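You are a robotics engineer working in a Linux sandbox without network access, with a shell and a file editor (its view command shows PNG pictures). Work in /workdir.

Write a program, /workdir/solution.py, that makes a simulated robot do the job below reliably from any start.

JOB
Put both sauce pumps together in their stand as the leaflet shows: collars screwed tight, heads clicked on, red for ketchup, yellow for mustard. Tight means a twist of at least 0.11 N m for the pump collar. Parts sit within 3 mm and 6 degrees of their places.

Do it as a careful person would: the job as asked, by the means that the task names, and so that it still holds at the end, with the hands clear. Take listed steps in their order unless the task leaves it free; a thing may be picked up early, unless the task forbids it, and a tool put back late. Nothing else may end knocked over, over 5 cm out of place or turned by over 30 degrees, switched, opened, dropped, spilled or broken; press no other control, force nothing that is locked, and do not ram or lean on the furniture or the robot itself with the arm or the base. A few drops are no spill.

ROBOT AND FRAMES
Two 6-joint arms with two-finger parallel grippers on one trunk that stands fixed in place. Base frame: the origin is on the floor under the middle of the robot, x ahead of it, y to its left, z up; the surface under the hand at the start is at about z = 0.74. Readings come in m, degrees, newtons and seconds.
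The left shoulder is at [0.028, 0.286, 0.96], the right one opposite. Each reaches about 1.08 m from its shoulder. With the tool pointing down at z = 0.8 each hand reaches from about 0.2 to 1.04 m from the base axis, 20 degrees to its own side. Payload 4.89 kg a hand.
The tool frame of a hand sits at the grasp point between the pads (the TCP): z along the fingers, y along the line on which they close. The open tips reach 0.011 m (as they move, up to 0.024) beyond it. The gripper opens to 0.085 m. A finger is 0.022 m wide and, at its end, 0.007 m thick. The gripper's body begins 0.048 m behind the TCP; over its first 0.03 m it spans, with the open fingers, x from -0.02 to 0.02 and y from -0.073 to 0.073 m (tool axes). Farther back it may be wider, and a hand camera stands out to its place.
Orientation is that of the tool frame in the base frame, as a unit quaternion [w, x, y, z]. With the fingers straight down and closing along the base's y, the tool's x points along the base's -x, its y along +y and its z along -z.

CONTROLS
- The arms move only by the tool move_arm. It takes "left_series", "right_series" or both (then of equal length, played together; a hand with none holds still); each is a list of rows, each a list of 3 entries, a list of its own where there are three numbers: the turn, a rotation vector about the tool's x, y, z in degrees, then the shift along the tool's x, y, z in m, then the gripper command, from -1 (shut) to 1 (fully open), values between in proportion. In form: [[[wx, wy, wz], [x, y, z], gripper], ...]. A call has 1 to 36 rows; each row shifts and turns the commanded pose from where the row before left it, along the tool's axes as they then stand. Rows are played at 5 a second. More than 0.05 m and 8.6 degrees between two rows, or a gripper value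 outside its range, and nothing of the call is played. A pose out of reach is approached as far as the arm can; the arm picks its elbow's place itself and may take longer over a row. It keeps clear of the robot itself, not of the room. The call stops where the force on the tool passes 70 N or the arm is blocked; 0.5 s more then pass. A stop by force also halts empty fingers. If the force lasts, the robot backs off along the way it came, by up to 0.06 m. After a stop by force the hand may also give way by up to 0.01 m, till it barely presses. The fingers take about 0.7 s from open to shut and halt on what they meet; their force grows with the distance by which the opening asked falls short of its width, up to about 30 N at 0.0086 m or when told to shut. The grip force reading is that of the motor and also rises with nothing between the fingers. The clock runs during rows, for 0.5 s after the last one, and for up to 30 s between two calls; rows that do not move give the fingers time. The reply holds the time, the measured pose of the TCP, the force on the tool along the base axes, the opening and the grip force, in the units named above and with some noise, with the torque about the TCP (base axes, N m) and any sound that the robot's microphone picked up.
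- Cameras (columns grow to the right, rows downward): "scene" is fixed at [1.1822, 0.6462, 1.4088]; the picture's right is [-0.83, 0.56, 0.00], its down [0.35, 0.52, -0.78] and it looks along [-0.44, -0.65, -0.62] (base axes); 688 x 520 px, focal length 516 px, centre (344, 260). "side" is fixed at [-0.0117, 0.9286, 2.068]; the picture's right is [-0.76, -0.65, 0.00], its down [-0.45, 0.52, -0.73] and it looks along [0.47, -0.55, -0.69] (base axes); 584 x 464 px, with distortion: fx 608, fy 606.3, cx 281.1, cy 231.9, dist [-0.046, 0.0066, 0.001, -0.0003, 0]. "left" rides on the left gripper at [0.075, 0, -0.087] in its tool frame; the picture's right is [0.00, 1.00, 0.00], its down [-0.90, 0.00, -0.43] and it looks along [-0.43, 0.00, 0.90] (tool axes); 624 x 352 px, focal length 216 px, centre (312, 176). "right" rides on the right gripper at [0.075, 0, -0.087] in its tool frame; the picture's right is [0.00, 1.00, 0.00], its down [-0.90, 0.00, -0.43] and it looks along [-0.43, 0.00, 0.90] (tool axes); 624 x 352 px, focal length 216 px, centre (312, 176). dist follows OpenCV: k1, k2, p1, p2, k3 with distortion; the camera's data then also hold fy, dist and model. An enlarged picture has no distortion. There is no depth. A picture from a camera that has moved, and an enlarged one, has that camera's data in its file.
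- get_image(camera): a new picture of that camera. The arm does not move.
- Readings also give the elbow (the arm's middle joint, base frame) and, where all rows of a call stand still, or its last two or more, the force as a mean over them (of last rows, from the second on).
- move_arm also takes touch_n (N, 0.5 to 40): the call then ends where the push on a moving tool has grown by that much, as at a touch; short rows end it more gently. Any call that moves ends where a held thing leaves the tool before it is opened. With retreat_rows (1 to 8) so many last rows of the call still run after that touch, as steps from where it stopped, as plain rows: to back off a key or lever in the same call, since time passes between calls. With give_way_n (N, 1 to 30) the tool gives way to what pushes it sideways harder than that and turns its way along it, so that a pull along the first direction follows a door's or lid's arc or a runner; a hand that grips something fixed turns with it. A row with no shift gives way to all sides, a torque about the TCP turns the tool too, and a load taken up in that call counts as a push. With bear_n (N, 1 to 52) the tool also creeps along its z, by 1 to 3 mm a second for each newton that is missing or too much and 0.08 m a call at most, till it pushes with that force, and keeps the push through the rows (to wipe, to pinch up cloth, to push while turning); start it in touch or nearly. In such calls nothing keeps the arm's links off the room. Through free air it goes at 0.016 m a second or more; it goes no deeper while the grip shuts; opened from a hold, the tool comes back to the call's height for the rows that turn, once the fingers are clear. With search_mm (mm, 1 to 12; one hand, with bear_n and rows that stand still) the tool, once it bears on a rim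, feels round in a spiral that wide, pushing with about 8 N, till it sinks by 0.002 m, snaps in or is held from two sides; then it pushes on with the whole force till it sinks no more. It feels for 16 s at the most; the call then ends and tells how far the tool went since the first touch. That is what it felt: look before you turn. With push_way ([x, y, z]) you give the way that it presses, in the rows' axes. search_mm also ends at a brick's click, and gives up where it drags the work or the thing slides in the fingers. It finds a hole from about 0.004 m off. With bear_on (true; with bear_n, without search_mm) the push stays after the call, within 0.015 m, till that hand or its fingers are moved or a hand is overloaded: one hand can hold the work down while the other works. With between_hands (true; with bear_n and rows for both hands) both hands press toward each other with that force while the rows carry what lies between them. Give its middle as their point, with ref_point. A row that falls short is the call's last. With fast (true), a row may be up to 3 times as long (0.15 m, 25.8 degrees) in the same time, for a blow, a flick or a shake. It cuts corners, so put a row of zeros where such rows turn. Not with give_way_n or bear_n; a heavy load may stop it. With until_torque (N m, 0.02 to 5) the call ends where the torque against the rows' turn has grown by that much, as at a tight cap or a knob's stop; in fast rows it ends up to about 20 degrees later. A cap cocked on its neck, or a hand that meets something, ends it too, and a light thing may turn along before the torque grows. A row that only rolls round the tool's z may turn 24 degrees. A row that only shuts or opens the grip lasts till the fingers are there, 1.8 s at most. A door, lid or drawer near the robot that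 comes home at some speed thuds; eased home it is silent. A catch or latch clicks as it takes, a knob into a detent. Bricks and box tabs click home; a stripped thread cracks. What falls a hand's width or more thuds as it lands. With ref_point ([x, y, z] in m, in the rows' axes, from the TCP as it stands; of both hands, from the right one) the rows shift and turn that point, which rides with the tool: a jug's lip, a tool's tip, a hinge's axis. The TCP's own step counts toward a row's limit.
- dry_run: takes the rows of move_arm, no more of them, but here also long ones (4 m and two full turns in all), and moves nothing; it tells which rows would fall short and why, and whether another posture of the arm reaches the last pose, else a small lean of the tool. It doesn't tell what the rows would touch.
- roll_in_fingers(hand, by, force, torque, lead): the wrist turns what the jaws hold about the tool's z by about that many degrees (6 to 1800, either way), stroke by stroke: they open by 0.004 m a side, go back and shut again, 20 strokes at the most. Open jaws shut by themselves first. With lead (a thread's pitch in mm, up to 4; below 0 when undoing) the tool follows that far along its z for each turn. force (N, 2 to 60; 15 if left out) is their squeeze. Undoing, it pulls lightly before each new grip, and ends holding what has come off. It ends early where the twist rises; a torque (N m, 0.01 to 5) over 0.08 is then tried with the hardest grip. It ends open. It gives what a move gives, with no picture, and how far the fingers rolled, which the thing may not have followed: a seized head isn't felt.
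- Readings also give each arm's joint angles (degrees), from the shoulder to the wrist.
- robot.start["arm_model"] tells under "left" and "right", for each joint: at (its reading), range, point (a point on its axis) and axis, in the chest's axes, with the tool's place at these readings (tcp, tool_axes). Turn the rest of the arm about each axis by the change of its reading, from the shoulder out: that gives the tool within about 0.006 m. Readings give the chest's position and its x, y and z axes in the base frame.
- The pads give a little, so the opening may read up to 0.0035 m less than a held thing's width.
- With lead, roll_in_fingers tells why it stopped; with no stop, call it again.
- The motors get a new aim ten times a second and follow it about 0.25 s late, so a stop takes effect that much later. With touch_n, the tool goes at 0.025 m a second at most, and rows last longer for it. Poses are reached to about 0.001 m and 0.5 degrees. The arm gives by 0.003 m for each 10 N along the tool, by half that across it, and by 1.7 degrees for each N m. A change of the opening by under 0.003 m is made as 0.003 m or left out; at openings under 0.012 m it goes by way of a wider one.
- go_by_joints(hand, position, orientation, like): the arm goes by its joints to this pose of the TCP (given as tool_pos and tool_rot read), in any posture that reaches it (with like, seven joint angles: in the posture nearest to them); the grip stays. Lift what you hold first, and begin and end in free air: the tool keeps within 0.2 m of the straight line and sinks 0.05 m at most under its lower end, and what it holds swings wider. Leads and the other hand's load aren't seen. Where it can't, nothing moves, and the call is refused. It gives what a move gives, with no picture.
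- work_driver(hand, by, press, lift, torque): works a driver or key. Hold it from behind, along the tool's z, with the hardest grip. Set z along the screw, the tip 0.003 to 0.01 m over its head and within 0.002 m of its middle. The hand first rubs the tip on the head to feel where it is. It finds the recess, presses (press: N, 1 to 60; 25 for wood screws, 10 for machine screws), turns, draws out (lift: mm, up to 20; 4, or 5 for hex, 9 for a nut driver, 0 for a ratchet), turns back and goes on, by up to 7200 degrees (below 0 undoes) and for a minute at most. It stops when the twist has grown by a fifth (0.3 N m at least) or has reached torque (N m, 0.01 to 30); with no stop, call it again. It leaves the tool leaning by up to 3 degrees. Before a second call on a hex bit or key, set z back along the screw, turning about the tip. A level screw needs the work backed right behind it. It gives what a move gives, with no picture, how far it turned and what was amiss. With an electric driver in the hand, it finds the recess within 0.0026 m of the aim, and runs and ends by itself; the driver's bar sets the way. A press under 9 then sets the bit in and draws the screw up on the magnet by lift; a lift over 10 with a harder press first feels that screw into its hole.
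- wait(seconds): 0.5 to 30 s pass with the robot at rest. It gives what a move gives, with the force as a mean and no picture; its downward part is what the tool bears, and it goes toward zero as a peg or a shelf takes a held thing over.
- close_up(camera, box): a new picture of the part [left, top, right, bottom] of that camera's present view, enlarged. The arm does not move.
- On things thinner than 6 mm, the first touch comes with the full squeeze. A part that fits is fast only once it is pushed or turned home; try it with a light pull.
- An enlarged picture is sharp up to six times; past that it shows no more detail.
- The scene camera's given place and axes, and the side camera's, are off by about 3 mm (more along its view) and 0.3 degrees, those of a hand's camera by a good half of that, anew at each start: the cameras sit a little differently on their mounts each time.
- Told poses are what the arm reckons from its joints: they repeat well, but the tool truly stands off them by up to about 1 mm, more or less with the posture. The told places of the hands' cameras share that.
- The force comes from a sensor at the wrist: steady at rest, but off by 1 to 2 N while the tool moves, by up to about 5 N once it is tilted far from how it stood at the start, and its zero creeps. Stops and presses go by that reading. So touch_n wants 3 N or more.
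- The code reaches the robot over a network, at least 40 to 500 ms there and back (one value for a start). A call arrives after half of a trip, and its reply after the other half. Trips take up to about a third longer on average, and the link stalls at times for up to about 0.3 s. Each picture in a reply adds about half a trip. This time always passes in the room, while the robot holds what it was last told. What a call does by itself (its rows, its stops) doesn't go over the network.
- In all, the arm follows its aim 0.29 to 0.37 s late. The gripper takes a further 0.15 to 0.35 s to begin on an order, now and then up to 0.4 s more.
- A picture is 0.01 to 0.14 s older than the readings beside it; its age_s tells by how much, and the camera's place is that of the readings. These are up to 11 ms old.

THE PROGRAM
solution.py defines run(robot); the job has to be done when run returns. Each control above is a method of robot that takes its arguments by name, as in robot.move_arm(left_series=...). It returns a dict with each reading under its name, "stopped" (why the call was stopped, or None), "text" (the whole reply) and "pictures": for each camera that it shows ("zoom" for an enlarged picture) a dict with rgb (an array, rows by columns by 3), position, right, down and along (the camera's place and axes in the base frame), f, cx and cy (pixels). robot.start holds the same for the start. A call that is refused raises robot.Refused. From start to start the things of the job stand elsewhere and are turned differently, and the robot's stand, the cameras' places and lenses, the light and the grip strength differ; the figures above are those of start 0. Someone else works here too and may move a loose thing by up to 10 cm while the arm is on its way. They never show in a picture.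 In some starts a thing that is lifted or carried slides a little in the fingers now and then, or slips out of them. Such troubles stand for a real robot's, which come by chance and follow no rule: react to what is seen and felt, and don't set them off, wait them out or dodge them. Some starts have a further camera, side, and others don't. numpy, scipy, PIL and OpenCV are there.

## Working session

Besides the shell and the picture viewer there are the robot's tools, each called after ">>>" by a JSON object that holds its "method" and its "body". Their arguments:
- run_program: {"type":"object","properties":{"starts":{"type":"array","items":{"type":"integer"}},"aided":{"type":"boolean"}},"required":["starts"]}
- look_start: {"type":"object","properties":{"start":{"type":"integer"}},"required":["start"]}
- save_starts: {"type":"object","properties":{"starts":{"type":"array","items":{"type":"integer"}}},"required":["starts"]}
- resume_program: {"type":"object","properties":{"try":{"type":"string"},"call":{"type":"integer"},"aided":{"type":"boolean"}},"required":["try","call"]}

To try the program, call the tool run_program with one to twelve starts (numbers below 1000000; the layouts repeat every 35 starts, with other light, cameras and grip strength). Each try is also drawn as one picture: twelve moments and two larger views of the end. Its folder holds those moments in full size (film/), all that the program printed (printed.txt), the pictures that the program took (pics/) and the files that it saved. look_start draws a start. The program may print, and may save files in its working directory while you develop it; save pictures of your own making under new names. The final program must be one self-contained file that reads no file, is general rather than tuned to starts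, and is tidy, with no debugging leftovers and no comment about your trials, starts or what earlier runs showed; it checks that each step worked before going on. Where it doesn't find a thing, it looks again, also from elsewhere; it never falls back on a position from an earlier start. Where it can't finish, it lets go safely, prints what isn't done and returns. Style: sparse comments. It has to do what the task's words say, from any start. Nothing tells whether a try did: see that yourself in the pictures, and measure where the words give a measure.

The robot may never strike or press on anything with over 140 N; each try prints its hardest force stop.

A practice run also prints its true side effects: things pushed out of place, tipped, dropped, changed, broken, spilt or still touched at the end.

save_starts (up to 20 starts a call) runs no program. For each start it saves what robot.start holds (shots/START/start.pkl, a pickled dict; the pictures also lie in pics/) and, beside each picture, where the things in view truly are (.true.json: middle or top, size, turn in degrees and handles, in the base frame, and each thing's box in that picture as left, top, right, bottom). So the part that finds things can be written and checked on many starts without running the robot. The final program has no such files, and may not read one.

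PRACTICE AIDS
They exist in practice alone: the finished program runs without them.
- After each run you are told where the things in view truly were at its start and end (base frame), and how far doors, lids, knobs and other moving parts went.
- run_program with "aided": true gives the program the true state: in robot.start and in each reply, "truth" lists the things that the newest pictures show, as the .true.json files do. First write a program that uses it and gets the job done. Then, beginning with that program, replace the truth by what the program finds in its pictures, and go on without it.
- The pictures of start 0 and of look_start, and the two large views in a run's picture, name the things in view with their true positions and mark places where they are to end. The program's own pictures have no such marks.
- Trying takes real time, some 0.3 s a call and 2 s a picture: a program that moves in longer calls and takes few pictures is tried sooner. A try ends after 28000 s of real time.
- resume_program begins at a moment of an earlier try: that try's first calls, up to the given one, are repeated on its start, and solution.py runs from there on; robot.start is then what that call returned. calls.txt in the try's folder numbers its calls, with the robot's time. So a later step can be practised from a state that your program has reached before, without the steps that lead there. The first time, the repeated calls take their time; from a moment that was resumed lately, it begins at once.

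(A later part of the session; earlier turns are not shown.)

```bash
cd /workdir; cat src/f_plan.py
```

```text
# ---------------------------------------------------------------- keeping clear

ROOM_SIDE = 0.8
FLOOR_CREDIT = 0.005    # the fingers may come this much nearer to a floor than to other things
BALL_AT = np.r_[0.3:1:5j, 2:3:10j, 4, 5.33:7:6j, 7.33:8:3j]
BALL_RADII = np.interp(BALL_AT, (0, 2, 2.3, 2.9, 3, 4, 5, 7, 7.5), (0.065, 0.068, 0.05, 0.048, 0.056, 0.045, 0.056, 0.058, 0.045))
BALL_WEIGHTS = np.maximum(1 - np.abs(BALL_AT[:, None] - np.arange(9)), 0)


def arm_balls(hand, T):
    """The middles of balls that cover the arm at these tool poses."""
    corners = arm_at(hand, joints_for(hand, T)[0])[1]
    upper = corners[..., :2, :] + corners[..., 3:4, :] - corners[..., 2:3, :]
    stub = corners[..., 2:3, :] + 0.05 * unit(corners[..., 2:3, :] - corners[..., 1:2, :])
    return BALL_WEIGHTS @ np.concatenate([upper, corners[..., 1:3, :], stub, corners[..., 2:, :]], -2)


def hand_solids(T, gap):
    return [(T @ solid.T, solid) for solid in gripper_boxes(gap) + [Tube(0, 42, -290, -145)]]


def arm_solids(hand, T, gap):
    return hand_solids(T, gap) + [(pose(p), Ball(r)) for p, r in zip(arm_balls(hand, T), BALL_RADII)]


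@lru_cache(None)
def hand_skin(gap_mm, step):
    return np.vstack([box.skin(step if k < 8 else 1.7 * step) for k, box in enumerate(gripper_boxes(gap_mm * MM))])


def skin(gap, step=0.006):
    return hand_skin(round(gap / MM), step)


def clearance(hand, poses, points, solids, side=ROOM_SIDE, floor=TABLE - FLOOR_CREDIT):
    """For each tool pose, how near the arm and some points that ride with the tool come to anything."""
    out = []
    for p, radii, limit in ((apply(poses, points), 0, 0.03), (arm_balls(hand, poses), BALL_RADII, 0.1)):
        room = np.minimum(p[..., 2] - floor, side - np.abs(p[..., 1]))
        out.append((np.minimum(distance(p, solids, limit), room) - radii).min(-1))
    return np.minimum(*out)


def sweep(T, way, steps):
    return np.array([shifted(T, way * s) for s in steps])


def joint_line(hand, A, B, step=0.045, turn=8.0):
    """Tool poses on the way from A to B that is straight in the joints, without A."""
    first, last = joints_for(hand, A)[0], joints_for(hand, B)[0]
    share = np.linspace(0, 1, 61)
    fine = arm_at(hand, first + np.outer(share, last - first))[0]
    turns = np.degrees(Rotation.from_matrix(np.swapaxes(fine[:-1, :3, :3], 1, 2) @ fine[1:, :3, :3]).magnitude())
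    effort = np.r_[0, np.cumsum(np.maximum(np.linalg.norm(np.diff(fine[:, :3, 3], axis=0), axis=1) / step, turns / turn) + 1e-9)]
    share = np.interp(np.linspace(0, effort[-1], int(effort[-1]) + 2)[1:], effort, share)
    return arm_at(hand, first + np.outer(share, last - first))[0]


def raised(hand, T, rise):
    """A pose higher by so much, drawn in toward the shoulder where it would be out of reach."""
    inward = unit((shoulder(hand) - T[:3, 3]) * (1, 1, 0))
    poses = sweep(shifted(T, UP * rise), inward, np.arange(0, 0.3, 0.01))
    within = np.flatnonzero(joints_for(hand, poses)[1] > 0)
    return poses[within[0]] if len(within) else None


def strain(hand, *poses):
    """A cost for poses near the ends of the joints' ranges; infinite beyond them."""
    margin = np.min([joints_for(hand, T)[1] for T in poses], 0)
    return np.where(margin > 0, np.maximum(1 - margin / 15, 0) ** 2 * 1.5, np.inf)


def travel(hand, A, B):
    return np.abs(joints_for(hand, A)[0] - joints_for(hand, B)[0]).max(-1) / 360


def cheapest(costs, extra, patience=60):
    """The best of some options, where each has a known cost and a further one that is slow to work out."""
    best, which, misses = np.inf, None, 0
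    for k in np.argsort(costs):
        if not costs[k] < best - 0.05 or misses > patience:
            break
        total = costs[k] + extra(k)
        misses += best < np.inf
        if total < best:
            best, which = total, k
    return best, which


# ---------------------------------------------------------------- grasps and seats

# Where a part may be gripped: its width there, that stretch of its axis, the lowest that a finger may reach, the leans
# of the tool, the step round the axis, and the grip's place off the axis, along and across the way the fingers close.
Zone = namedtuple('Zone', 'width bottom top lowest leans step along aside', defaults=(0, (), 15, 0, 0))
ZONES = {
    'jar': [Zone(4.6, 50, 85, 60, (0, 10, 20, 35, 50), along=r) for r in (42.25, -42.25)],
    'cover': [Zone(43, 10.5, 22, 11.5, (0, 10, 20, 30)), *(Zone(36, 6, 10, along=r) for r in (28, -28))],
    'barrel': [Zone(39, 85, 94, 74, (0, 15, 30, 45), 60), Zone(28.6, 5, 84, 38, (45, 55, 65, 75, 87))],
    'ball': [Zone(16, 4, 12, -3, (0, 10, 20, 30), aside=aside) for aside in (0, 4, -4)],
    'spring': [Zone(20, 2, 50, 21, (0, 15, 30, 45, 55, 65, 75, 90))],
    'plunger': [Zone(10, 25, 78, 28, (0, 15, 30, 45, 55, 65, 75, 85, 95)), Zone(21, 1, 14)],
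    'collar': [Zone(39, 1, 17, 1.5, (0, 10, 20, 30, 45))],
    'head': [Zone(33.6, 12, 22, 4.5, (0, 10, 20, 30, 45, 60, 75)), Zone(30, 0, 9.5)],
}
LYING = {'barrel': 86, 'spring': 90, 'plunger': 94}
# In the leaflet's order: what a part goes onto, its height there, the height of the mouth that it enters,
# and the height that the fingers must stay above.
SEATS = {
    'jar': ('stand', 8, 50, 50), 'cover': ('jar', 79, 85, 85), 'barrel': ('cover', -63, 22, 22),
    'ball': ('barrel', 5, 106, 106), 'spring': ('barrel', 23, 106, 106), 'plunger': ('barrel', 73, 106, 106),
    'collar': ('barrel', 100.5, 151, 94), 'head': ('plunger', 67, 78, 40),
}
HOVER, ABOVE_MOUTH, BACK_OFF, PASS_OPENING = 0.07, 0.014, 0.06, 0.014
MEETINGS = frame(np.random.default_rng(2).uniform((0.58, -0.12, 0.98), (0.8, 0.12, 1.12), (6000, 3)), *np.random.default_rng(3).normal(size=(2, 6000, 3)))
# The holding hand takes the cover's boss and the barrel's hexagon together: its lean, the height over the cover's foot
# at which it points, how far short of that it stays, and a cost.
HOLDS = ((79, 0.0248, 0.0125, 0), (72, 0.0235, 0.0165, 1))
HOLD_AWAY, HOLD_OPENING = 0.08, 0.062
# The turning hand swings about a point between its pads that lies on the pump's axis.
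TURN_HEIGHT, TURN_PIVOT, TURN_AWAY, TURN_OPENING, STROKE_STEP = 0.0475, 0.0185, 0.055, 0.05, 8


def finger_low(G, width):
    """The height on a part that the fingers reach down to, for a tool pose in the part's frame."""
    return apply(G, np.array([(x, 0, fingertip(width)) for x in (-0.011, 0.011)]))[..., 2].min(-1)


def drop_for(kind, G, width):
    _, seat, _, ledge = SEATS[kind]
    return np.maximum((ledge + 1.5 - seat) * MM - finger_low(G, width), 0)


@lru_cache(None)
def grips_for(kind, direct):
    """Ways to hold a part, but for the turn about its axis: the tool's pose, the width, a cost and the step.

    Direct ones let the part be put on its pump; the others only serve to move it.
    """
    out = []
    for zone in ZONES[kind]:
        width, length, stretch = zone.width * MM, zone.top - zone.bottom, np.arange(zone.bottom + 0.25, zone.top, 0.5)
        leans, lows = zone.leans, np.arange(zone.lowest, zone.top - 4, 1.5 if length < 20 else 5)
        if not direct:
            leans, lows = range(0, 181, 15), np.arange(zone.bottom - 10, zone.top + 10, 4 if length < 20 else 9)
        for lean in sorted({sign * lean for lean in leans for sign in (1, -1)}):
            c, s = np.cos(np.radians(lean)), np.sin(np.radians(lean))
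            for reach in (2, 4, 6, 9) if lean % 180 else (6,):
                for height in lows + reach * c + 11 * abs(s):
                    across, depth = (stretch - height) * s, reach + (stretch - height) * c
                    touched = depth[(np.abs(across) < 9.5) & (depth > 1) & (depth < 30)]
                    contact = min(0.5 * len(touched) / min(length, 18), 1)
                    if contact > 0.35:
                        G = frame(np.array([zone.along, 0, height]) * MM, (0, s, -c), np.array([0, c, s]))
                        G = G @ pose((zone.aside * MM, 0, reach * MM - fingertip(width)))
                        cost = 3 * (1 - contact) ** 2 + 1.5 * max(1 - touched.max() / 18, 0) + abs(zone.aside) / 10
                        out.append((G, width, cost + direct * (abs(lean) / 40 + drop_for(kind, G, width) / 0.04), zone.step))
    if kind == 'plunger' and not direct:
        for reach in (0.002, 0.0035, 0.006):
            out += [(frame(UP * 0.039, EX, x) @ pose(UP * (reach - fingertip(0.078))), 0.078, 4 - 100 * reach, 15) for x in (EY, -EY)]
    return out


class Pump:
    def __init__(self, colour):
        self.colour, self.parts, self.tight = colour, {}, False

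    def built(self):
        return [part for kind, part in self.parts.items() if kind != 'stand']

    def bears(self, thing):
        return np.linalg.norm((thing.middle - self.seat('jar')[:3, 3])[:2]) < 0.05

    def seat(self, kind, height=None):
        """The upright pose at a height on the thing that this kind of part goes onto, turned as the spout should be."""
        base, seat = self.parts[SEATS[kind][0]], SEATS[kind][1] if height is None else height
        point = at(base.T, WELLS[self.colour] * MM if kind == 'jar' else 0, 0, SEATS[kind][2] * MM)
        if kind == 'collar':
            point = at(base.T, z=0.106)
        level = base.T[2, 3] + seat * MM
        return frame((*point[:2], level), UP, -self.parts['stand'].T[:3, 1])

    def mouth(self, kind):
        if kind == 'collar':
            return shifted(self.seat(kind), at(self.parts['plunger'].T, z=0.078) - self.seat(kind)[:3, 3])
        return self.seat(kind, SEATS[kind][2])


class Hand:
    def __init__(self, name, T):
        self.name, self.aim, self.gap, self.grip = name, T, OPEN, 1.0
        self.held = self.hold = self.width = None
        self.bias, self.mount_error, self.calm = np.zeros(6), np.zeros(3), 1

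    def ask(self, opening):
        self.gap, self.grip = opening, min(2 * opening / OPEN - 1, 1.0)

    def skin(self, step):
        points = [skin(self.gap, step)]
        if self.held:
            points += [apply(inverse(self.hold), solid.skin(step)) for solid in self.held.shape.solids]
        return np.vstack(points)


class Placing:
    """The tool's poses for putting a part, held with the grip G, through a mouth to its seat."""

    def __init__(self, seat, mouth, G, opening, drop=0.0):
        self.opening, self.drop = opening, drop
        self.final, self.entry = shifted(seat @ G, UP * drop), mouth @ G
        self.hover = shifted(self.entry, UP * ABOVE_MOUTH)
        self.away = self.final @ pose(-UP * BACK_OFF)


class Grasp:
    def __init__(self, hand, T, width, opening, lift):
        self.hand, self.T, self.width, self.opening = hand, T, width, opening
        self.hover, self.lifted = T @ pose(-UP * HOVER), shifted(T, UP * lift)


class Scene:
    """What is known to stand where, and plans for the arms among it."""

    def __init__(self, hands):
        self.hands, self.things = hands, []

    def obstacles(self, *without, sunk=FLOOR_CREDIT):
        out = []
        for thing in self.things:
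            if thing not in without and all(thing is not hand.held for hand in self.hands.values()):
                solids = thing.solids()
                if thing.kind in FLOORS:
                    solids[0] = shifted(solids[0][0], -UP * sunk), solids[0][1]
                out += solids
        return out

    def floor_room(self, points):
        """For sets of points, how far they stay above the table and off the boards, whose edges may be a little off."""
        floors = [(thing.solids()[0][0], thing.shape.solids[0].half / MM + (1.5, 1.5, 0)) for thing in self.things if thing.kind in FLOORS]
        solids = [(T, Box(*zip(-half, half))) for T, half in floors]
        return np.minimum(distance(points, solids, 0.002), points[..., 2] - TABLE).min(-1)

    def other(self, hand):
        return self.hands[OTHER[hand.name]]

    def other_arm(self, hand):
        other = self.other(hand)
        return arm_solids(other.name, other.aim, other.gap) + (other.held.solids() if other.held else [])

    def route(self, hand, goal):
        """Tool poses on a free way to the goal, over the tops of the loose parts."""
        solids, points, name = self.obstacles() + self.other_arm(hand), hand.skin(0.012), hand.name
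        ends = np.array([hand.aim, goal])
        slack = clearance(name, ends, points, solids, ROOM_SIDE + 0.03)

        @lru_cache(None)
        def room(i, j):
            """The least clearance on a leg, not counting what cannot be helped near the ends."""
            poses = joint_line(name, stops[i], stops[j], 0.025, 6)
            if joints_for(name, poses)[1].min() < min(joints_for(name, ends)[1].min(), 0) - 1:
                return 0
            off = np.linalg.norm(apply(poses, points[::40])[:, None] - apply(ends, points[::40]), axis=-1).max(-1)
            gaps = clearance(name, poses, points, solids, ROOM_SIDE + 0.03)
            return gaps[gaps < (slack + 0.1 * off).min(1) - 0.004].min(initial=1)

        stops = list(ends)
        if close(*ends, 0.04, 25) and room(0, 1) > 0.015:
            return [*joint_line(name, *ends), goal]
        lows = apply(ends, points)[..., 2].min(1)
        for extra in (0, 0.05, 0.11, 0.2):
            stops += [raised(name, T, max(TABLE + 0.135 - low, 0) + extra) for T, low in zip(ends, lows)]
        rng = np.random.default_rng(1)
        middles = rng.uniform((-35, -15, 50, 80, 60, -90), (35, 25, 115, 150, 120, 90), (40, 6))
        stops += list(arm_at(name, middles)[0])
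        ways = [(0, i, *via, j, 1) for i in range(2, 10, 2) for j in range(3, 10, 2) for via in [(), *zip(range(10, 50))]
                if stops[i] is not None and stops[j] is not None]
        joints = [None if T is None else joints_for(name, T)[0] for T in stops]
        ways.sort(key=lambda way: 60 * len(way) + sum(np.linalg.norm(joints[i] - joints[j]) for i, j in zip(way, way[1:])))
        for wanted, way in product((0.015, 0.004), ways):
            legs = list(zip(way, way[1:]))
            if all(room(*leg) > wanted for leg in legs[::-1]):
                legs = [(stops[i], stops[j]) for i, j in legs if not close(stops[i], stops[j], 1e-4, 0.01)]
                return [T for A, B in legs for T in (*joint_line(name, A, B), B)]
        raise Trouble(f'the {name} arm has no free way')

    def placing(self, hand, part, G, width, pump):
        """The cost of the best way to put a part, held like this, on a pump or else on a board, and that way."""
        name, kind, solids = hand.name, part.kind, self.obstacles(part)
        opening, drop, neighbours = min(max(width + 0.012, 0.056 * (kind == 'barrel')), OPEN), 0.0, solids
        if pump:
            turns = spin([0] if kind == 'head' else np.arange(0, 360, 15) - bearing(pump.seat(kind)[:3, :3] @ G[:3, 1]))
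            seats, mouths, costs, drop = pump.seat(kind) @ turns, pump.mouth(kind) @ turns, 0, drop_for(kind, G, width)
            neighbours = self.obstacles(part, *pump.parts.values())
        else:
            seats, costs = self.free_spots(part, G, width)
            mouths = shifted(seats, UP * 0.019)
        every = Placing(seats, mouths, G, opening, drop)
        costs = costs + strain(name, every.final, every.hover, every.away) + np.abs(joints_for(name, every.final)[0][:, 5]) / 300
        if hand.held:
            near = pump and np.linalg.norm((hand.aim - every.hover[0])[:3, 3]) < 0.12
            costs += travel(name, hand.aim, every.hover) * (8 if near else 0.5)

        def crowding(k):
            way = Placing(seats[k], mouths[k], G, opening, drop)
            wide = clearance(name, np.array([way.final, way.hover, way.away]), skin(opening, 0.012), neighbours).min()
            tight = min(clearance(name, np.array([way.final, way.entry, way.hover]), skin(width), solids).min(),
                        clearance(name, sweep(way.final, -way.final[:3, 2], (0, 0.02, BACK_OFF)), skin(opening), solids).min())
            return np.inf if tight < 0.0003 or wide < 0.005 else max(1 - wide / 0.02, 0)

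        cost, k = cheapest(costs, crowding, 6)
        return cost, None if k is None else Placing(seats[k], mouths[k], G, opening, drop)

    def free_spots(self, part, G, width):
        """Poses in which a part, held like this, may be stood or laid on a board, and their costs."""
        grid = np.array([(x, y, 0.008) for x in np.linspace(-0.08, 0.08, 5) for y in np.linspace(-0.06, 0.06, 3)])
        spots = np.vstack([apply(thing.T, grid) for thing in self.things if thing.kind in FLOORS[:2]] or [grid])
        room = distance(spots[:, None] + np.outer((0.01, 0.04, 0.08), UP), self.obstacles(part, sunk=1), 0.12).min(1)
        turns, seats, costs = [(0, np.eye(4)), (8, frame(np.zeros(3), -UP, EX) @ inverse(G))], [], []
        if part.kind in LYING:
            turns.append((1, min(rests(LYING[part.kind], 360, range(0, 360, 10)), key=lambda T: (T @ G)[2, 2])))
        for cost, turn in turns:
            thing = Thing(part.kind, turn)
            turn = shifted(turn, -thing.middle * (1, 1, 0) - UP * lowest(thing))
            drop = max(-apply(turn @ G, skin(width))[:, 2].min(), 0)
            fits = room > np.abs(body(Thing(part.kind, turn))[:, :2]).max() + 0.008
            seats += [shifted(spin(np.arange(0, 360, 30)) @ turn, spot + UP * drop) for spot in spots]
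            costs += [np.where(fits, cost + 4 * (1 - room / 0.12) + 8 * (drop > 0) + 200 * drop, np.inf).repeat(12)]
        seats = np.vstack(seats)
        pointing_away = 1 + seats[:, 0, 2] - seats[:, 2, 2]
        return seats, np.concatenate(costs) + 1.5 * pointing_away

    def passing(self, giver, part, G, width, pump):
        """The cost of the best way to hand over a part, held like this, for a pump: the giver's pose and the taker's grasp."""
        taker, solids, found = self.other(giver), self.obstacles(part), {}
        grips = sorted(grips_for(part.kind, True), key=lambda grip: grip[2])[:40]
        holds = np.vstack([spin(np.arange(0, 360, 15)) @ grip[0] for grip in grips])
        wide, opening = grips[0][1], grips[0][1] + PASS_OPENING
        near = hand_solids(G, width) + [solid for back in (0, 0.02, 0.04) for solid in hand_solids(G @ pose(-UP * back), width + PASS_OPENING)]
        own = Thing(part.kind, np.eye(4)).solids()
        costs = np.where(distance(apply(holds, skin(opening, 0.02)), near + own, 0.004).min(1) > 0.003, np.repeat([grip[2] for grip in grips], 24), np.inf)
        mine = strain(giver.name, MEETINGS @ G, MEETINGS @ G @ pose(-UP * BACK_OFF)) + angle(MEETINGS[:, :3, :3] @ G[:3, 2], -UP) / 90
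        meetings, mine = MEETINGS[mine < np.inf], mine[mine < np.inf]

        def crowding(give, take):
            arm = arm_solids(giver.name, give, width)[12:]
            free = min(clearance(giver.name, sweep(give, -give[:3, 2], (0, BACK_OFF)), skin(width, 0.012), solids).min(),
                       clearance(taker.name, sweep(take, -take[:3, 2], (0, HOVER)), skin(opening, 0.012), solids + arm).min())
            return 0 if free > 0.02 else np.inf

        def effort(k):
            H, takes = holds[k], meetings @ holds[k]
            room = min(distance(apply(sweep(H, -H[:3, 2], (0, 0.01, 0.025, 0.045)), skin(opening)), near + own).min(),
                       distance(apply(H, skin(wide)), near).min())
            if room < 0.003:
                return np.inf
            both = mine + strain(taker.name, takes, takes @ pose(-UP * HOVER)) + angle(takes[:, :3, 2], -UP) / 90
            cost, n = cheapest(both + self.placing(taker, part, H, wide, pump)[0], lambda n: crowding(meetings[n] @ G, takes[n]), 0)
            found[k] = n is not None and (meetings[n] @ G, Grasp(taker, takes[n], wide, opening, 0))
            return cost + 2 * max(1 - room / 0.007, 0)

        cost, k = cheapest(costs, effort, 4)
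        return cost, found.get(k)

    def grasp(self, part, hands, pump, lift=0.05, refused=(), relay=False):
        """The best grasp, if any, of a part that is to go on a pump, at once or by way of the other hand, or else on a board."""
        grips, solids = grips_for(part.kind, pump is not None and not relay), self.obstacles(part)
        upright, plan = abs(part.axis[2]) > 0.998, self.passing if relay else self.placing
        first = bearing(part.T[:3, :3].T @ (EX if upright else UP))
        options = [(i, turn + first * (step < 60)) for i, (*_, step) in enumerate(grips)
                   for turn in np.arange(0, 360, step if upright or step == 60 else step / 2)]
        index, turns = (np.array(column) for column in zip(*options))
        poses = part.T @ spin(turns) @ np.array([grip[0] for grip in grips])[index]
        widths, costs = (np.array([grip[k] for grip in grips])[index] for k in (1, 2))
        slant = angle(poses[:, :3, 2], -UP)
        costs = np.where(slant < 90, costs + slant / 60 + 10 * np.maximum(slant / 50 - 1, 0), np.inf)
        for width in set(widths):
            for points, test in ((skin(width, 1), lambda p: self.floor_room(p) > 0.0013),
                                 (skin(min(width + 0.008, OPEN), 0.03), lambda p: distance(p, solids, 0.002).min(1) > 0)):
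                some = np.flatnonzero((widths == width) & (costs < np.inf))
                for chunk in np.array_split(some, len(some) // 2000 + 1) if len(some) else []:
                    costs[chunk[~test(apply(poses[chunk], points))]] = np.inf
        keep = np.flatnonzero(costs < np.inf)
        options = [(hand, k) for hand in hands for k in keep]
        totals = [costs[keep] + strain(hand.name, poses[keep], poses[keep] @ pose(-UP * HOVER), shifted(poses[keep], UP * lift))
                  + 0.8 * np.clip(0.5 - 4 * SIDE[hand.name] * part.T[1, 3], 0, 3)
                  + travel(hand.name, hand.aim, poses[keep] @ pose(-UP * HOVER)) * (1 if len(hands) > 1 else 6) for hand in hands]
        onward, found = {}, {}

        def crowding(n):
            hand, k = options[n]
            T, width, key = poses[k], widths[k], (hand.name, index[k], turns[k] if part.kind == 'head' else 0)
            if onward.get(key) == np.inf or any(close(T, R, 0.01, 12) for R in refused):
                return np.inf
            if distance(apply(T, skin(width + 0.002)), part.solids()).min() < -0.0005:
                return np.inf
            way_in, best = sweep(T, -T[:3, 2], (0, 0.01, 0.022, 0.035, 0.05, HOVER)), np.inf
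            for opening in np.minimum(width + np.array([0.016, 0.008]), OPEN):
                fingers = apply(T, np.vstack([skin(width, 0.004), skin(opening, 0.004)]))
                if self.floor_room(fingers) > 0.0013 and distance(apply(way_in, skin(opening)), part.solids()).min() > 0.002:
                    room = clearance(hand.name, way_in, skin(opening), solids).min()
                    cost = 2.5 * max(1 - room / 0.006, 0) + 0.5 * (opening < width + 0.01)
                    if room > 0 and cost < best:
                        best, found[n] = cost, Grasp(hand, T, width, opening, lift)
                    if best < 0.5:
                        break
            if best == np.inf or clearance(hand.name, sweep(T, UP, np.linspace(0, lift, 5)), skin(width), solids).min() < 0:
                return np.inf
            if key not in onward:
                onward[key] = plan(hand, part, inverse(part.T) @ T, width, pump)[0]
            return best + onward[key]

        return found.get(cheapest(np.concatenate(totals), crowding, 10 if relay else 60)[1])

    def viewpoint(self, hand, points, reach, heights, square_to=np.zeros(3), avoid=(), screens=()):
        """A free pose from which the hand's camera sees the points, from about that far and at one of these elevations."""
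        target, solids, other_arm, name = points.mean(0), self.obstacles(), self.other_arm(hand), hand.name
        shade = solids_of([t for t in self.things if t.kind in ('leaflet', 'jar', 'barrel', 'cover') and t is not self.other(hand).held])
        grid = np.meshgrid(np.arange(0, 360, 20), heights, (-0.6, 0, 0.6), np.arange(0, 360, 30), (1, 0.75, 1.3))
        way, height, side, roll, scale = (values.ravel() for values in grid)
        back = heading(way) * np.cos(np.radians(height))[:, None] + np.outer(np.sin(np.radians(height)), UP)
        in_camera = frame(np.zeros(3), np.c_[side, np.full(len(side), -0.3), np.ones(len(side))], EX)
        poses = frame(target + reach * scale[:, None] * back, -back, heading(way + 90)) @ spin(roll) @ inverse(MOUNT @ in_camera)
        costs = strain(name, poses) + 2 * travel(name, hand.aim, poses) + angle(poses[:, :3, 2], -UP) / 90 + (scale != 1)
        costs += 5 * (np.abs(heading(way) @ unit(square_to * (1, 1, 0))) - 0.4) ** 2 + (height - heights[0]) ** 2 / 1000

        @lru_cache(None)
        def unseen(*eye):
            return np.mean(blocked(points, np.array(eye), shade + list(screens), 0.001))

        def trouble(k):
            hidden = unseen(*at(poses[k] @ MOUNT).round(4))
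            if hidden > 0.7 or clearance(name, poses[k], hand.skin(0.012), solids) < 0.025:
                return np.inf
            if clearance(name, poses[k], hand.skin(0.02), avoid) < 0.025:
                return np.inf
            return 4 * hidden + 2 * (clearance(name, poses[k], hand.skin(0.02), other_arm) < 0.025)

        k = cheapest(costs, trouble, 150)[1]
        if k is None:
            raise Trouble(f'the {name} camera has no view')
        return poses[k]

    def stroke(self, hand, point, lean, holder, solids):
        """The longest run of free poses in which a hand, leaning by so much, turns about the upright through a point."""
        middle = frame(point, -UP, -EX)
        turns = SIDE[hand.name] * joints_for(hand.name, middle)[0][5] + np.arange(-160, 161, STROKE_STEP)
        poses, free = middle @ spin(turns) @ pose(-UP * abs(lean) * 0.00003, EY * lean) @ pose(-UP * TURN_PIVOT), True
        for T in (poses, poses @ pose(-UP * TURN_AWAY)):
            free &= np.isfinite(strain(hand.name, T))
            free &= clearance(hand.name, T, skin(TURN_OPENING, 0.012), solids + holder[12:]) > 0.012
            free &= clearance(hand.name, T, skin(TURN_OPENING, 0.012), holder[8:12]) > 0.002
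        return poses[max(np.split(np.arange(len(free)), np.flatnonzero(~free)), key=len)[1:32]]

    def wrench(self, pump, refused=()):
        """Which hand holds the barrel from the side and where, and the poses for a stroke of the other on the collar."""
        axis, options, costs = pump.parts['cover'].T[:3, 3], [], []
        for (slant, height, back, cost), way, hand in product(HOLDS, range(0, 360, 10), self.hands.values()):
            T = frame(axis + UP * height, heading(way) - UP / np.tan(np.radians(slant)), -UP) @ pose(-UP * back)
            cost += strain(hand.name, T, T @ pose(-UP * HOLD_AWAY)) + travel(hand.name, hand.aim, T)
            cost += 3 * sum(close(T, R, 0.03, 25) for R in refused)
            options += [(hand, T, lean) for lean in range(-36, 37, 12)]
            costs += [cost + abs(lean) / 10 for lean in range(-36, 37, 12)]
        solids, strokes = self.obstacles(*pump.built()), {}

        def crowding(k):
            holder, hold, lean = options[k]
            room = clearance(holder.name, sweep(hold, -hold[:3, 2], (0, 0.04, HOLD_AWAY)), skin(HOLD_OPENING), solids).min()
            if room < 0.003:
                return np.inf
            strokes[k] = self.stroke(self.other(holder), axis + UP * TURN_HEIGHT, lean, arm_solids(holder.name, hold, 0.044), solids)
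            return np.inf if len(strokes[k]) < 7 else 2 * max(1 - room / 0.02, 0) + 20 / len(strokes[k]) - 0.64

        k = cheapest(np.array(costs), crowding)[1]
        if k is None:
            raise Trouble('no room for two hands at the pump')
        return *options[k][:2], strokes[k]
```

```bash
cd /workdir; cat src/g_rig.py; cat dev/build.py
```

```text
# ---------------------------------------------------------------- the robot

class Rig(Scene):
    """Moves the arms and takes pictures, and keeps track of both."""

    def __init__(self, robot):
        views = {name: View(robot.start['pictures'][name], np.zeros(3), OPEN) for name in SIDE}
        super().__init__({name: Hand(name, view.tool) for name, view in views.items()})
        self.robot, self.reading, self.lenses = robot, robot.start, views
        for hand in self.hands.values():
            self.compare(hand, hand.aim)

    def read(self, hand, what):
        return np.array(self.reading[f'{hand.name}_{what}'], float)

    def tool(self, hand):
        """The tool's pose as last read, in the frame that its camera's pictures are in."""
        turn = Rotation.from_rotvec(hand.bias[3:], degrees=True) * Rotation.from_quat(np.roll(self.read(hand, 'tool_rot'), -1))
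        return pose(self.read(hand, 'tool_pos') + hand.bias[:3], turn.as_rotvec(degrees=True))

    def compare(self, hand, pictured):
        T = self.tool(hand)
        hand.bias = hand.bias + np.r_[pictured[:3, 3] - T[:3, 3], T[:3, :3] @ turn_between(T, pictured)]

    def take(self, reading, moved=()):
        """Rows go on from the commanded pose, which isn't told: it is reckoned from the rows and the readings."""
        self.reading = reading
        for hand in self.hands.values():
            now, hand.gap = self.tool(hand), float(self.read(hand, 'finger_gap'))
            upset = reading['stopped'] or not close(now, hand.aim, 0.0025, 1.5)
            if upset or hand in moved:
                hand.calm = 0 if upset else hand.calm + 1
                share = 1 / np.clip(hand.calm, 1, 4)
                hand.aim = shifted(hand.aim @ pose(turn=turn_between(hand.aim, now) * share), (now - hand.aim)[:3, 3] * share)
            if hand.held:
                hand.held.T = now @ inverse(hand.hold)
        for hand in self.hands.values():
            if hand.held and hand.gap < min(0.4 * hand.width, 0.004):
                part, hand.held = hand.held, None
                self.things.remove(part)
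                raise Missing(f'the {part.kind} has slipped out')

    def play(self, paths, **options):
        """Moves the tools through their poses, and tells whether that went without a stop."""
        count = max(map(len, paths.values()))
        for first in range(0, count, 36):
            series, moved = {}, []
            for hand, poses in paths.items():
                poses = [hand.aim] + [poses[min(k, len(poses) - 1)] for k in range(first, min(count, first + 36))]
                series[hand.name + '_series'] = [
                    [turn_between(A, B).round(4).tolist(), (inverse(A) @ B)[:3, 3].round(6).tolist(), float(hand.grip)]
                    for A, B in zip(poses, poses[1:])]
                moved += [hand] * any(not close(hand.aim, T, 1e-6, 1e-4) for T in poses)
                hand.aim = poses[-1]
            wanted = {hand: hand.aim for hand in paths}
            try:
                reading = self.robot.move_arm(**series, **options)
            except self.robot.Refused as refusal:
                self.take(self.robot.wait(seconds=0.5))
                raise Trouble(f'a move was refused: {refusal}')
            debug('play', self, paths, options, reading)
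            self.take(reading, moved)
            if self.reading['stopped'] or any(not close(hand.aim, T, 0.004, 2) for hand, T in wanted.items()):
                return False
        return True

    def fingers(self, hand, opening):
        hand.ask(opening)
        self.play({hand: [hand.aim]})

    def creep(self, hand, *legs, touch=5):
        """Goes to each pose in turn, in steps of the given length, until the tool meets something."""
        poses = [hand.aim]
        for goal, step in legs:
            poses += line(poses[-1], goal, step, 3)
        return self.play({hand: poses[1:]}, touch_n=touch)

    def back_off(self, hand, opening, length):
        """Opens the fingers and draws them straight back."""
        hand.held = None
        self.fingers(hand, opening)
        clear, away = hand.aim @ pose(-UP * 0.02), hand.aim @ pose(-UP * length)
        self.play({hand: line(hand.aim, clear, 0.005) + line(clear, away, 0.02) + [away]})

    def go(self, hand, goal, opening=None, make_room=True):
        """Takes a free way to the goal; the other arm is parked if it is in the way."""
        if make_room:
            self.make_room(hand, goal)
        if opening is not None:
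            hand.ask(opening)
        for _ in range(3):
            try:
                way = self.route(hand, goal)
            except Trouble:
                if not make_room:
                    raise
                self.park(self.other(hand))
                way = self.route(hand, goal)
            if self.play({hand: way}):
                return
            if self.reading['stopped']:
                break
        raise Missing(f'the {hand.name} arm was stopped on its way')

    def make_room(self, hand, *poses):
        if clearance(hand.name, np.array(poses), hand.skin(0.012), self.other_arm(hand), np.inf, -np.inf).min() < 0.015:
            self.park(self.other(hand))

    def park(self, hand):
        goal = frame((0.5, 0.42 * SIDE[hand.name], 1.06), -UP, -EX)
        if not close(hand.aim, goal, 0.01, 5):
            self.go(hand, goal, make_room=False)

    def pixels(self, hand, points):
        local, lens = apply(inverse(self.tool(hand) @ MOUNT), points), self.lenses[hand.name]
        return np.clip(lens.centre + lens.f * local[:, :2] / np.maximum(local[:, 2:], 0.02), 0, lens.size)

    def enlarge(self, hand, middle, share):
        """A new picture of that share of the hand camera's width, round a pixel."""
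        size = self.lenses[hand.name].size
        half = np.clip(share, 1 / 6, 1) * size / 2
        middle = np.clip(middle, half, size - half)
        box = np.rint(np.r_[middle - half, middle + half]).astype(int).tolist()
        picture = self.robot.close_up(camera=hand.name, box=box)['pictures']['zoom']
        self.compare(hand, View.camera(picture) @ inverse(MOUNT))
        return picture

    def view(self, hand, picture):
        view = View(picture, hand.mount_error, hand.gap)
        view.hand += hand_solids(self.other(hand).aim, self.other(hand).gap)
        debug('view', self, hand, view)
        return view

    def look(self, hand, points):
        uv = self.pixels(hand, points)
        share = 1.1 * (np.ptp(uv, axis=0) / self.lenses[hand.name].size).max()
        return self.view(hand, self.enlarge(hand, (uv.min(0) + uv.max(0)) / 2, share))

    def calibrate(self):
        """Finds how each camera sits on its hand, from the open fingers."""
        self.play({hand: line(hand.aim, shifted(hand.aim, UP * (1.05 - hand.aim[2, 3]))) for hand in self.hands.values()})
        for hand in self.hands.values():
            picture = self.enlarge(hand, self.lenses[hand.name].size * (0.5, 0.676), 0.5)
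            error, score = mount_error(picture, hand.gap)
            hand.mount_error = error * (score > 0.25)
            debug('note', f'{hand.name} mount {error * 1000} {score:.2f}')

    def scan(self, shift, outward):
        """Pictures of the table from above, reaching so much farther toward its edges; both arms sweep toward the left."""
        def spot(hand, k):
            side = SIDE[hand.name]
            k = k if side > 0 else 7 - k
            T = frame(np.zeros(3), -UP + EX * 0.25 * (k % 2), -side * EY)
            return shifted(T, np.array(shift) + ((0.69, 0.87)[k % 2], side * (0.08 * k - 0.03), 1.135) - at(T @ MOUNT))

        hands, views = list(self.hands.values()), []
        for hand in hands[::-1]:
            self.go(hand, spot(hand, 0))
        for k in range(8):
            if k and not self.play({hand: line(hand.aim, spot(hand, k)) for hand in hands}):
                raise Trouble('the arms were stopped over the table')
            for hand in hands:
                middle = 0.8 + outward * (1 if hand.aim[0, 2] > 0.1 else -1)
                column = self.pixels(hand, np.array([(middle, hand.aim[1, 3], TABLE)]))[0, 0]
                views.append(self.view(hand, self.enlarge(hand, (column, 0), 0.564)))
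                views[-1].hand += hand.held.solids() if hand.held else []
        return views
import glob,re,sys,py_compile
src=''.join(open(f).read().rstrip('\n')+'\n\n\n' if i else open(f).read().rstrip('\n')+'\n\n\n' for i,f in enumerate(sorted(glob.glob('/workdir/src/[a-y]_*.py'))))
src=re.sub(r'\n{4,}','\n\n\n',src).rstrip('\n')+'\n'
if 'final' in sys.argv:
    src=''.join(l for l in src.splitlines(True) if not re.match(r'\s*(debug\(|self\.tried)',l))
else:
    src=src.replace('job = Job(robot)',"job = Job(debug('start', robot))").replace("debug('note', f'=== {kind} {pump.colour}')","debug('note', f'=== {kind} {pump.colour}', self)")
    src+=open('/workdir/dev/debug.py').read()
    for a in sys.argv[1:]: src+='\n'+open(a).read()
open('/workdir/solution.py','w').write(src); py_compile.compile('/workdir/solution.py',doraise=True); print(len(src.splitlines()),'lines')
```

```bash
cd /workdir; sed -n 1,290p src/h_job.py
```

```text
# ---------------------------------------------------------------- the job

SEARCH_ORDER = (*FLAT, 'jar', 'cover', 'head', 'barrel', 'collar', 'plunger', 'spring', 'ball')
SCAN_SHIFTS = ((0, 0, 0), (-0.06, 0.04, 0), (-0.12, -0.04, 0))
LANDMARKS = {'jar': 'stand', 'cover': 'jar', 'barrel': 'cover', 'ball': 'barrel', 'spring': 'barrel', 'plunger': 'barrel',
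             'collar': 'barrel', 'head': 'cover'}
TWO_FACED = ('cover', 'collar', 'head')
PROBES = np.vstack([around(0.0012, 0, 6), around(0.0023, 0, 12)])
PITCH, TIGHT, TIGHT_HEIGHT = 0.003, 0.18, 94.5
ATTEMPTS = 9


def sure(thing):
    return thing.score > {'jar': 0.42, 'spring': 0.2, 'ball': 0.2}.get(thing.kind, 0.3)


def holds(gap, width):
    return max(0.45 * width, width - 0.007) < gap < width + 0.007


class Job(Rig):
    def __init__(self, robot):
        super().__init__(robot)
        self.pumps = [Pump(colour) for colour in WELLS]
        self.mistaken, self.refused, self.shifts = [], [], cycle(SCAN_SHIFTS)

    def loose(self, *kinds):
        taken = [part for pump in self.pumps for part in pump.built()] + [hand.held for hand in self.hands.values()]
        return [thing for thing in self.things if thing.kind in kinds and thing not in taken]

    def others(self, *without):
        return solids_of([thing for thing in self.things if thing not in without])

    def nearest_hand(self, point):
        return self.hands['left' if point[1] > 0 else 'right']

    # ------------------------------------------------------------ looking round

    def survey(self, views):
        """Finds everything that is neither held nor on a pump, and tells whether nothing is missing or doubtful."""
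        search = Search(views, (0.37, -0.65), (1.17, 0.65))
        built = [part for pump in self.pumps for part in pump.built()]
        held = [hand.held for hand in self.hands.values() if hand.held]
        known = [thing for thing in self.loose(*SEARCH_ORDER) if sure(thing) and search.confirms(thing, self.others(thing))]
        for thing in known + built:
            search.explain(thing)

        def credible(thing):
            return not any(kind == thing.kind and np.linalg.norm(thing.middle - place) < 0.008 for kind, place in self.mistaken)

        for kind in SEARCH_ORDER:
            count = (1 if kind in FLAT else 2) - sum(thing.kind == kind for thing in known + held)
            known += search.find(kind, count, known, credible) if count else []
            if kind == 'stand':
                self.set_stand([thing for thing in known if thing.kind == kind])
                known += built
        self.things = known + held
        debug('survey', self, search.views)
        return len(self.things) == len(FLAT) + 2 * len(SEATS) and all(map(sure, self.loose(*SEATS)))

    def set_stand(self, found):
        if not found:
            raise Missing('the stand is not to be seen')
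        stand = found[0]
        stand.T = frame((*stand.T[:2, 3], TABLE), UP, stand.T[:3, 0])
        for pump in self.pumps:
            for part in pump.built():
                part.T = stand.T @ inverse(pump.parts['stand'].T) @ part.T
            pump.parts['stand'] = stand

    def look_round(self):
        views = self.scan(next(self.shifts), 0)
        if not self.survey(views):
            self.survey(views + self.scan(next(self.shifts), 0.13))

    def choose(self, pump, kind):
        """A part that lies on the pump already; else a head by its colour, or the part from that head's board."""
        parts = [part for part in self.loose(kind) if kind != 'head' or part.colour == pump.colour]
        if not parts:
            self.mistaken = []
            raise Missing(f'no {kind} is to be seen')
        heads = [(head.middle, 1 if head.colour == pump.colour else -1) for head in self.loose('head')]
        return min(parts, key=lambda part: sum(sign * np.linalg.norm(part.middle - place) for place, sign in heads) - 10 * pump.bears(part))

    def inspect(self, hand, part):
        """Measures a loose part, and what is next to it, from close by."""
        points = body(part)
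        view = self.look(hand, points + 0.012 * unit(points - part.middle))
        trial, others = Thing(part.kind, part.T), self.others(part)
        spread = freedom((0.003, 0.003, 0.001), (1, 1, 5) if part.level else 4)
        refit(fit(trial, [view], spread, others, 600), [view], spread, others, trial.axis[2] < 0.7)
        if part.kind in TWO_FACED:
            # The hollow side has fainter edges, so it gets a handicap.
            both = trial, fit(trial.flipped(), [view], spread, others, 600)
            trial = max(both, key=lambda thing: thing.score * (1 - 0.08 * thing.axis @ unit(view.eye - part.middle)))
        score = judge(trial, [view], others)
        debug('fit', self, 'inspect', [view], trial, part.T, others, score)
        if score < 0.19 or trial.colour != part.colour:
            self.mistaken.append((part.kind, part.middle))
            self.refused.append(hand.aim @ pose(UP * HOVER))
            self.things.remove(part)
            raise Missing(f'the {part.kind} is not where it was')
        for floor in (TABLE, BOARD_TOP):
            if abs(lowest(trial) - floor) < 0.0025:
                ray = trial.middle - view.eye
                trial.T = shifted(trial.T, ray * (floor - lowest(trial)) / min(ray[2], -0.5 * np.linalg.norm(ray)))
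        part.T = trial.T
        for thing in self.loose(*SEARCH_ORDER):
            if thing is not part and distance(points, thing.solids()).min() < 0.02:
                trial = fit(Thing(thing.kind, thing.T), [view], freedom((0.002, 0.002, 0), 0), self.others(thing))
                thing.T = trial.T if trial.score > 0.4 and trial.seen > 0.05 else thing.T

    # ------------------------------------------------------------ picking up

    def hover(self, part, pump, relay=False):
        """Brings a hand over a part, in a way that suits where it is to go, and returns the grasp, if there is any."""
        lift, hand = 0.05, None
        if pump and pump.bears(part):
            lift = max(lift, pump.mouth(part.kind)[2, 3] - lowest(part) + ABOVE_MOUTH)
        for looks_taken in range(5):
            grasp = hand and self.grasp(part, [hand], pump, lift, self.refused, relay)
            grasp = grasp or self.grasp(part, list(self.hands.values()), pump, lift, self.refused, relay)
            if grasp is None or grasp.hand is hand and close(hand.aim, grasp.hover, 0.012 * looks_taken, 10 * looks_taken):
                return grasp
            hand = grasp.hand
            debug('grasp', self, part, grasp)
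            if pump and not relay:
                way = self.placing(hand, part, inverse(part.T) @ grasp.T, grasp.width, pump)[1]
                self.post_watcher(hand, pump, part.kind, way.hover, way.final, way.away, grasp.hover, grasp.T)
            self.make_room(hand, grasp.T, grasp.lifted)
            self.go(hand, grasp.hover, grasp.opening)
            self.inspect(hand, part)
        raise Trouble(f'the {part.kind} does not keep still')

    def pick(self, part, grasp):
        hand = grasp.hand
        hand.ask(grasp.opening)
        self.play({hand: line(hand.aim, grasp.hover, 0.01, 4) + [grasp.hover] * 2})
        self.creep(hand, (grasp.T @ pose(-UP * 0.008), 0.005), (grasp.T, 0.002))
        if close(self.tool(hand), grasp.T, 0.003, 2):
            if self.reading['stopped']:
                self.play({hand: [shifted(hand.aim, UP * 0.001)]})
            self.fingers(hand, 0)
            debug('note', f'shut {hand.gap * 1000:.1f} for {grasp.width * 1000:.1f}')
            if holds(hand.gap, grasp.width):
                hand.held, hand.hold, hand.width = part, inverse(part.T) @ grasp.T, grasp.width
                if self.other(hand).held is part:
                    self.back_off(self.other(hand), self.other(hand).width + PASS_OPENING, BACK_OFF)
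                    return hand
                if self.creep(hand, (grasp.lifted, 0.005), touch=12):
                    return hand
                self.creep(hand, (grasp.T, 0.003))
        self.refused.append(grasp.T)
        self.back_off(hand, grasp.opening, HOVER)
        raise Missing(f'the {part.kind} could not be taken')

    def hand_over(self, giver, pump):
        """Turns an overturned part the right way up by passing it to the other hand."""
        part, way = giver.held, self.passing(giver, giver.held, giver.hold, giver.width, pump)[1]
        if way is None:
            self.set_down(giver)
            raise Missing(f'the {part.kind} could not be handed over')
        meeting, grasp = way
        debug('note', f'hand over at {at(meeting) * 1000}')
        self.go(giver, meeting)
        hold = inverse(part.T) @ grasp.T
        self.go(grasp.hand, grasp.hover, grasp.opening, make_room=False)
        self.measure(part, [self.look(hand, body(part)) for hand in self.hands.values()])
        giver.hold = inverse(part.T) @ self.tool(giver)
        return self.pick(part, Grasp(grasp.hand, part.T @ hold, grasp.width, grasp.opening, 0))

    def set_down(self, hand):
        part = hand.held
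        way = self.placing(hand, part, hand.hold, hand.width, None)[1]
        if way is None:
            raise Trouble(f'there is no place for the {part.kind}')
        debug('note', f'set down {part.kind} at {at(way.final) * 1000} tilt {angle((way.final @ inverse(hand.hold))[:3, 2], UP):.0f}')
        self.go(hand, way.hover)
        self.creep(hand, (way.hover, 1), (shifted(way.final, UP * 0.006), 0.004), (shifted(way.final, -UP * 0.002), 0.001), touch=4)
        self.back_off(hand, way.opening, BACK_OFF)
        self.refused = []

    def free_up(self, part):
        """Moves a part that cannot be taken as it lies to a better place, or else what is next to it."""
        hand = self.nearest_hand(part.middle)
        self.go(hand, self.viewpoint(hand, body(part), 0.18, (80, 60)), OPEN)
        self.inspect(hand, part)
        for thing in sorted(self.loose(*SEATS), key=lambda thing: np.linalg.norm(thing.middle - part.middle)):
            grasp = np.linalg.norm(thing.middle - part.middle) < 0.11 and self.hover(thing, None)
            if grasp:
                return self.set_down(self.pick(thing, grasp))

    def fetch(self, pump, kind):
        """Takes the next part for a pump, and returns the hand that has it."""
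        part = self.choose(pump, kind)
        grasp = self.hover(part, pump)
        if grasp is None and kind == 'spring' and part.axis[2] < 0.7:
            part.T = part.flipped().T
            grasp = self.hover(part, pump)
        if grasp is None and kind not in LYING and part.axis[2] < 0.7:
            grasp = self.hover(part, pump, relay=True)
            if grasp:
                return self.hand_over(self.pick(part, grasp), pump)
        if grasp is None:
            self.free_up(part)
            grasp = self.hover(part, pump)
        if grasp is None:
            self.refused = []
            raise Trouble(f'the {kind} cannot be taken as it lies')
        return self.pick(part, grasp)

    # ------------------------------------------------------------ measuring at the pump

    def post_watcher(self, hand, pump, kind, T, *more):
        """Brings the other camera to where it sees the mouth from the side, across this hand's view from T and out of its way."""
        watcher, mouth = self.other(hand), pump.mouth(kind)[:3, 3]
        points = mouth + np.vstack([around(0.012, z) for z in (0.002, 0.02)])
        avoid = [solid for P in (T, shifted(T, UP * 0.05), *more) for solid in arm_solids(hand.name, P, OPEN)]
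        goal = self.viewpoint(watcher, points, 0.27, (25, 38, 55), at(T @ MOUNT) - mouth, avoid, hand_solids(T, 0.04))
        if not close(watcher.aim, goal, 0.01, 3):
            self.go(watcher, goal, OPEN)

    def observe(self, hand, pump, part):
        """Pictures of a part at its pump from both hands, made to agree on where the pump stands."""
        landmark, mouth = pump.parts[LANDMARKS[part.kind]], pump.mouth(part.kind)[:3, 3]
        points, others = body(landmark), self.others(landmark)
        near = (np.linalg.norm((points - mouth)[:, :2], axis=1) < 0.055) & (points[:, 2] > points[:, 2].max() - 0.025)
        points = np.vstack([body(part), points[near]])
        own, side = self.look(hand, points), self.look(self.other(hand), points)
        turn, level = {'barrel': 5, 'stand': 0.3}.get(landmark.kind, 0), angle(own.eye - points[-1], UP) > 60
        mine = fit(Thing(landmark.kind, landmark.T), [own], freedom((0.002, 0.002, 0.001 * level), (0, 0, turn)), others, 600)
        debug('fit', self, 'landmark', [own], mine, landmark.T, others)
        place = mine.T if mine.score > 0.25 and mine.seen > 0.04 else landmark.T
        sink = UP * (landmark.T - place)[2, 3]
        place, own.eye, own.tool = shifted(place, sink), own.eye + sink, shifted(own.tool, sink)
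        twin = fit(Thing(landmark.kind, place), [side], freedom(0.002, 0), others, 800)
        debug('fit', self, 'twin', [side], twin, place, others)
        if twin.score < 0.2:
            raise Missing(f'the {landmark.kind} is not where it was')
        side.eye, shift = side.eye + (place - twin.T)[:3, 3], (place - landmark.T)[:3, 3]
        for thing in pump.built() + [part] * (part is not hand.held):
            thing.T = shifted(thing.T, shift)
        landmark.T = place
        if part.kind in ('collar', 'head'):
            plunger = pump.parts['plunger']
            trials = [fit(Thing('plunger', plunger.T), [own, side], freedom((reach, reach, 0), (1, 1, 0)), self.others(plunger), 800)
                      for reach in (0.001, 0.003)]
            trial = trials[trials[1].score > trials[0].score + 0.05]
            debug('fit', self, 'stem', [own, side], trial, plunger.T, self.others(plunger))
            plunger.T = trial.T if trial.score > 0.3 and trial.seen > 0.05 else plunger.T
        return [own, side]

    def measure(self, part, views, *elsewhere):
        """Fits a part near its expected pose, or, failing that, farther from it. Tells whether it was seen."""
        others, best = self.others(part), None
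        for k, T in enumerate([part.T, part.T, *elsewhere]):
            spread = freedom(0.005 if k else 0.0015, 0 if part.kind == 'ball' else 8 if k else 2)
            trial = refit(fit(Thing(part.kind, T), views, spread, others, 1500), views, spread * 0.5, others, False)
            best = trial if best is None or trial.score > best.score + 0.03 else best
            if k and best.score > 0.42:
                break
        debug('fit', self, 'part', views, best, part.T, others)
        part.T = best.T if best.score > 0.25 else part.T
        return best.score > 0.25

    def seated(self, hand, pump, part):
        """Looks whether a part sits at its place."""
        if part.kind in ('ball', 'spring'):
            part.T = pump.seat(part.kind)
            return self.in_bore(pump, part) or self.things.remove(part)
        views = self.observe(hand, pump, part)
        seat = pump.seat(part.kind)
        if not self.measure(part, views, shifted(seat, UP * 0.008), pump.mouth(part.kind) @ inverse(seat) @ part.T):
            return self.things.remove(part)
        off = (part.T - seat)[:3, 3]
        debug('note', f'seated: off {off * 1000} tilt {angle(part.axis, UP):.1f} yaw {wrap(bearing(part.T[:3, 0]) - bearing(seat[:3, 0])):.1f}')
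        askew = part.kind == 'head' and angle(part.T[:3, 0], seat[:3, 0]) > 3.5
        if off[2] > (0.0045 if part.kind == 'collar' else 0.0025) or np.linalg.norm(off) > 0.006 or angle(part.axis, UP) > 4.5 or askew:
            return False
        part.T = frame((*part.T[:2, 3], seat[2, 3]), part.axis if part.kind == 'plunger' else UP, part.T[:3, 0])
        return True

    def in_bore(self, pump, part):
        """Looks down the barrel: its foot is black until the ball lies there, and so is its ledge until the spring stands on it."""
        barrel = pump.parts['barrel']
        top, hand = at(barrel.T, z=0.107), self.nearest_hand(barrel.middle)
        self.go(hand, self.viewpoint(hand, top + around(0.005, 0), 0.17, (89.9,)))
        self.play({hand: [hand.aim]})
        view = self.look(hand, top + around(0.024, 0))
        trial = fit(Thing('barrel', barrel.T), [view], freedom((0.002, 0.002, 0), (0, 0, 5)), tries=400)
```

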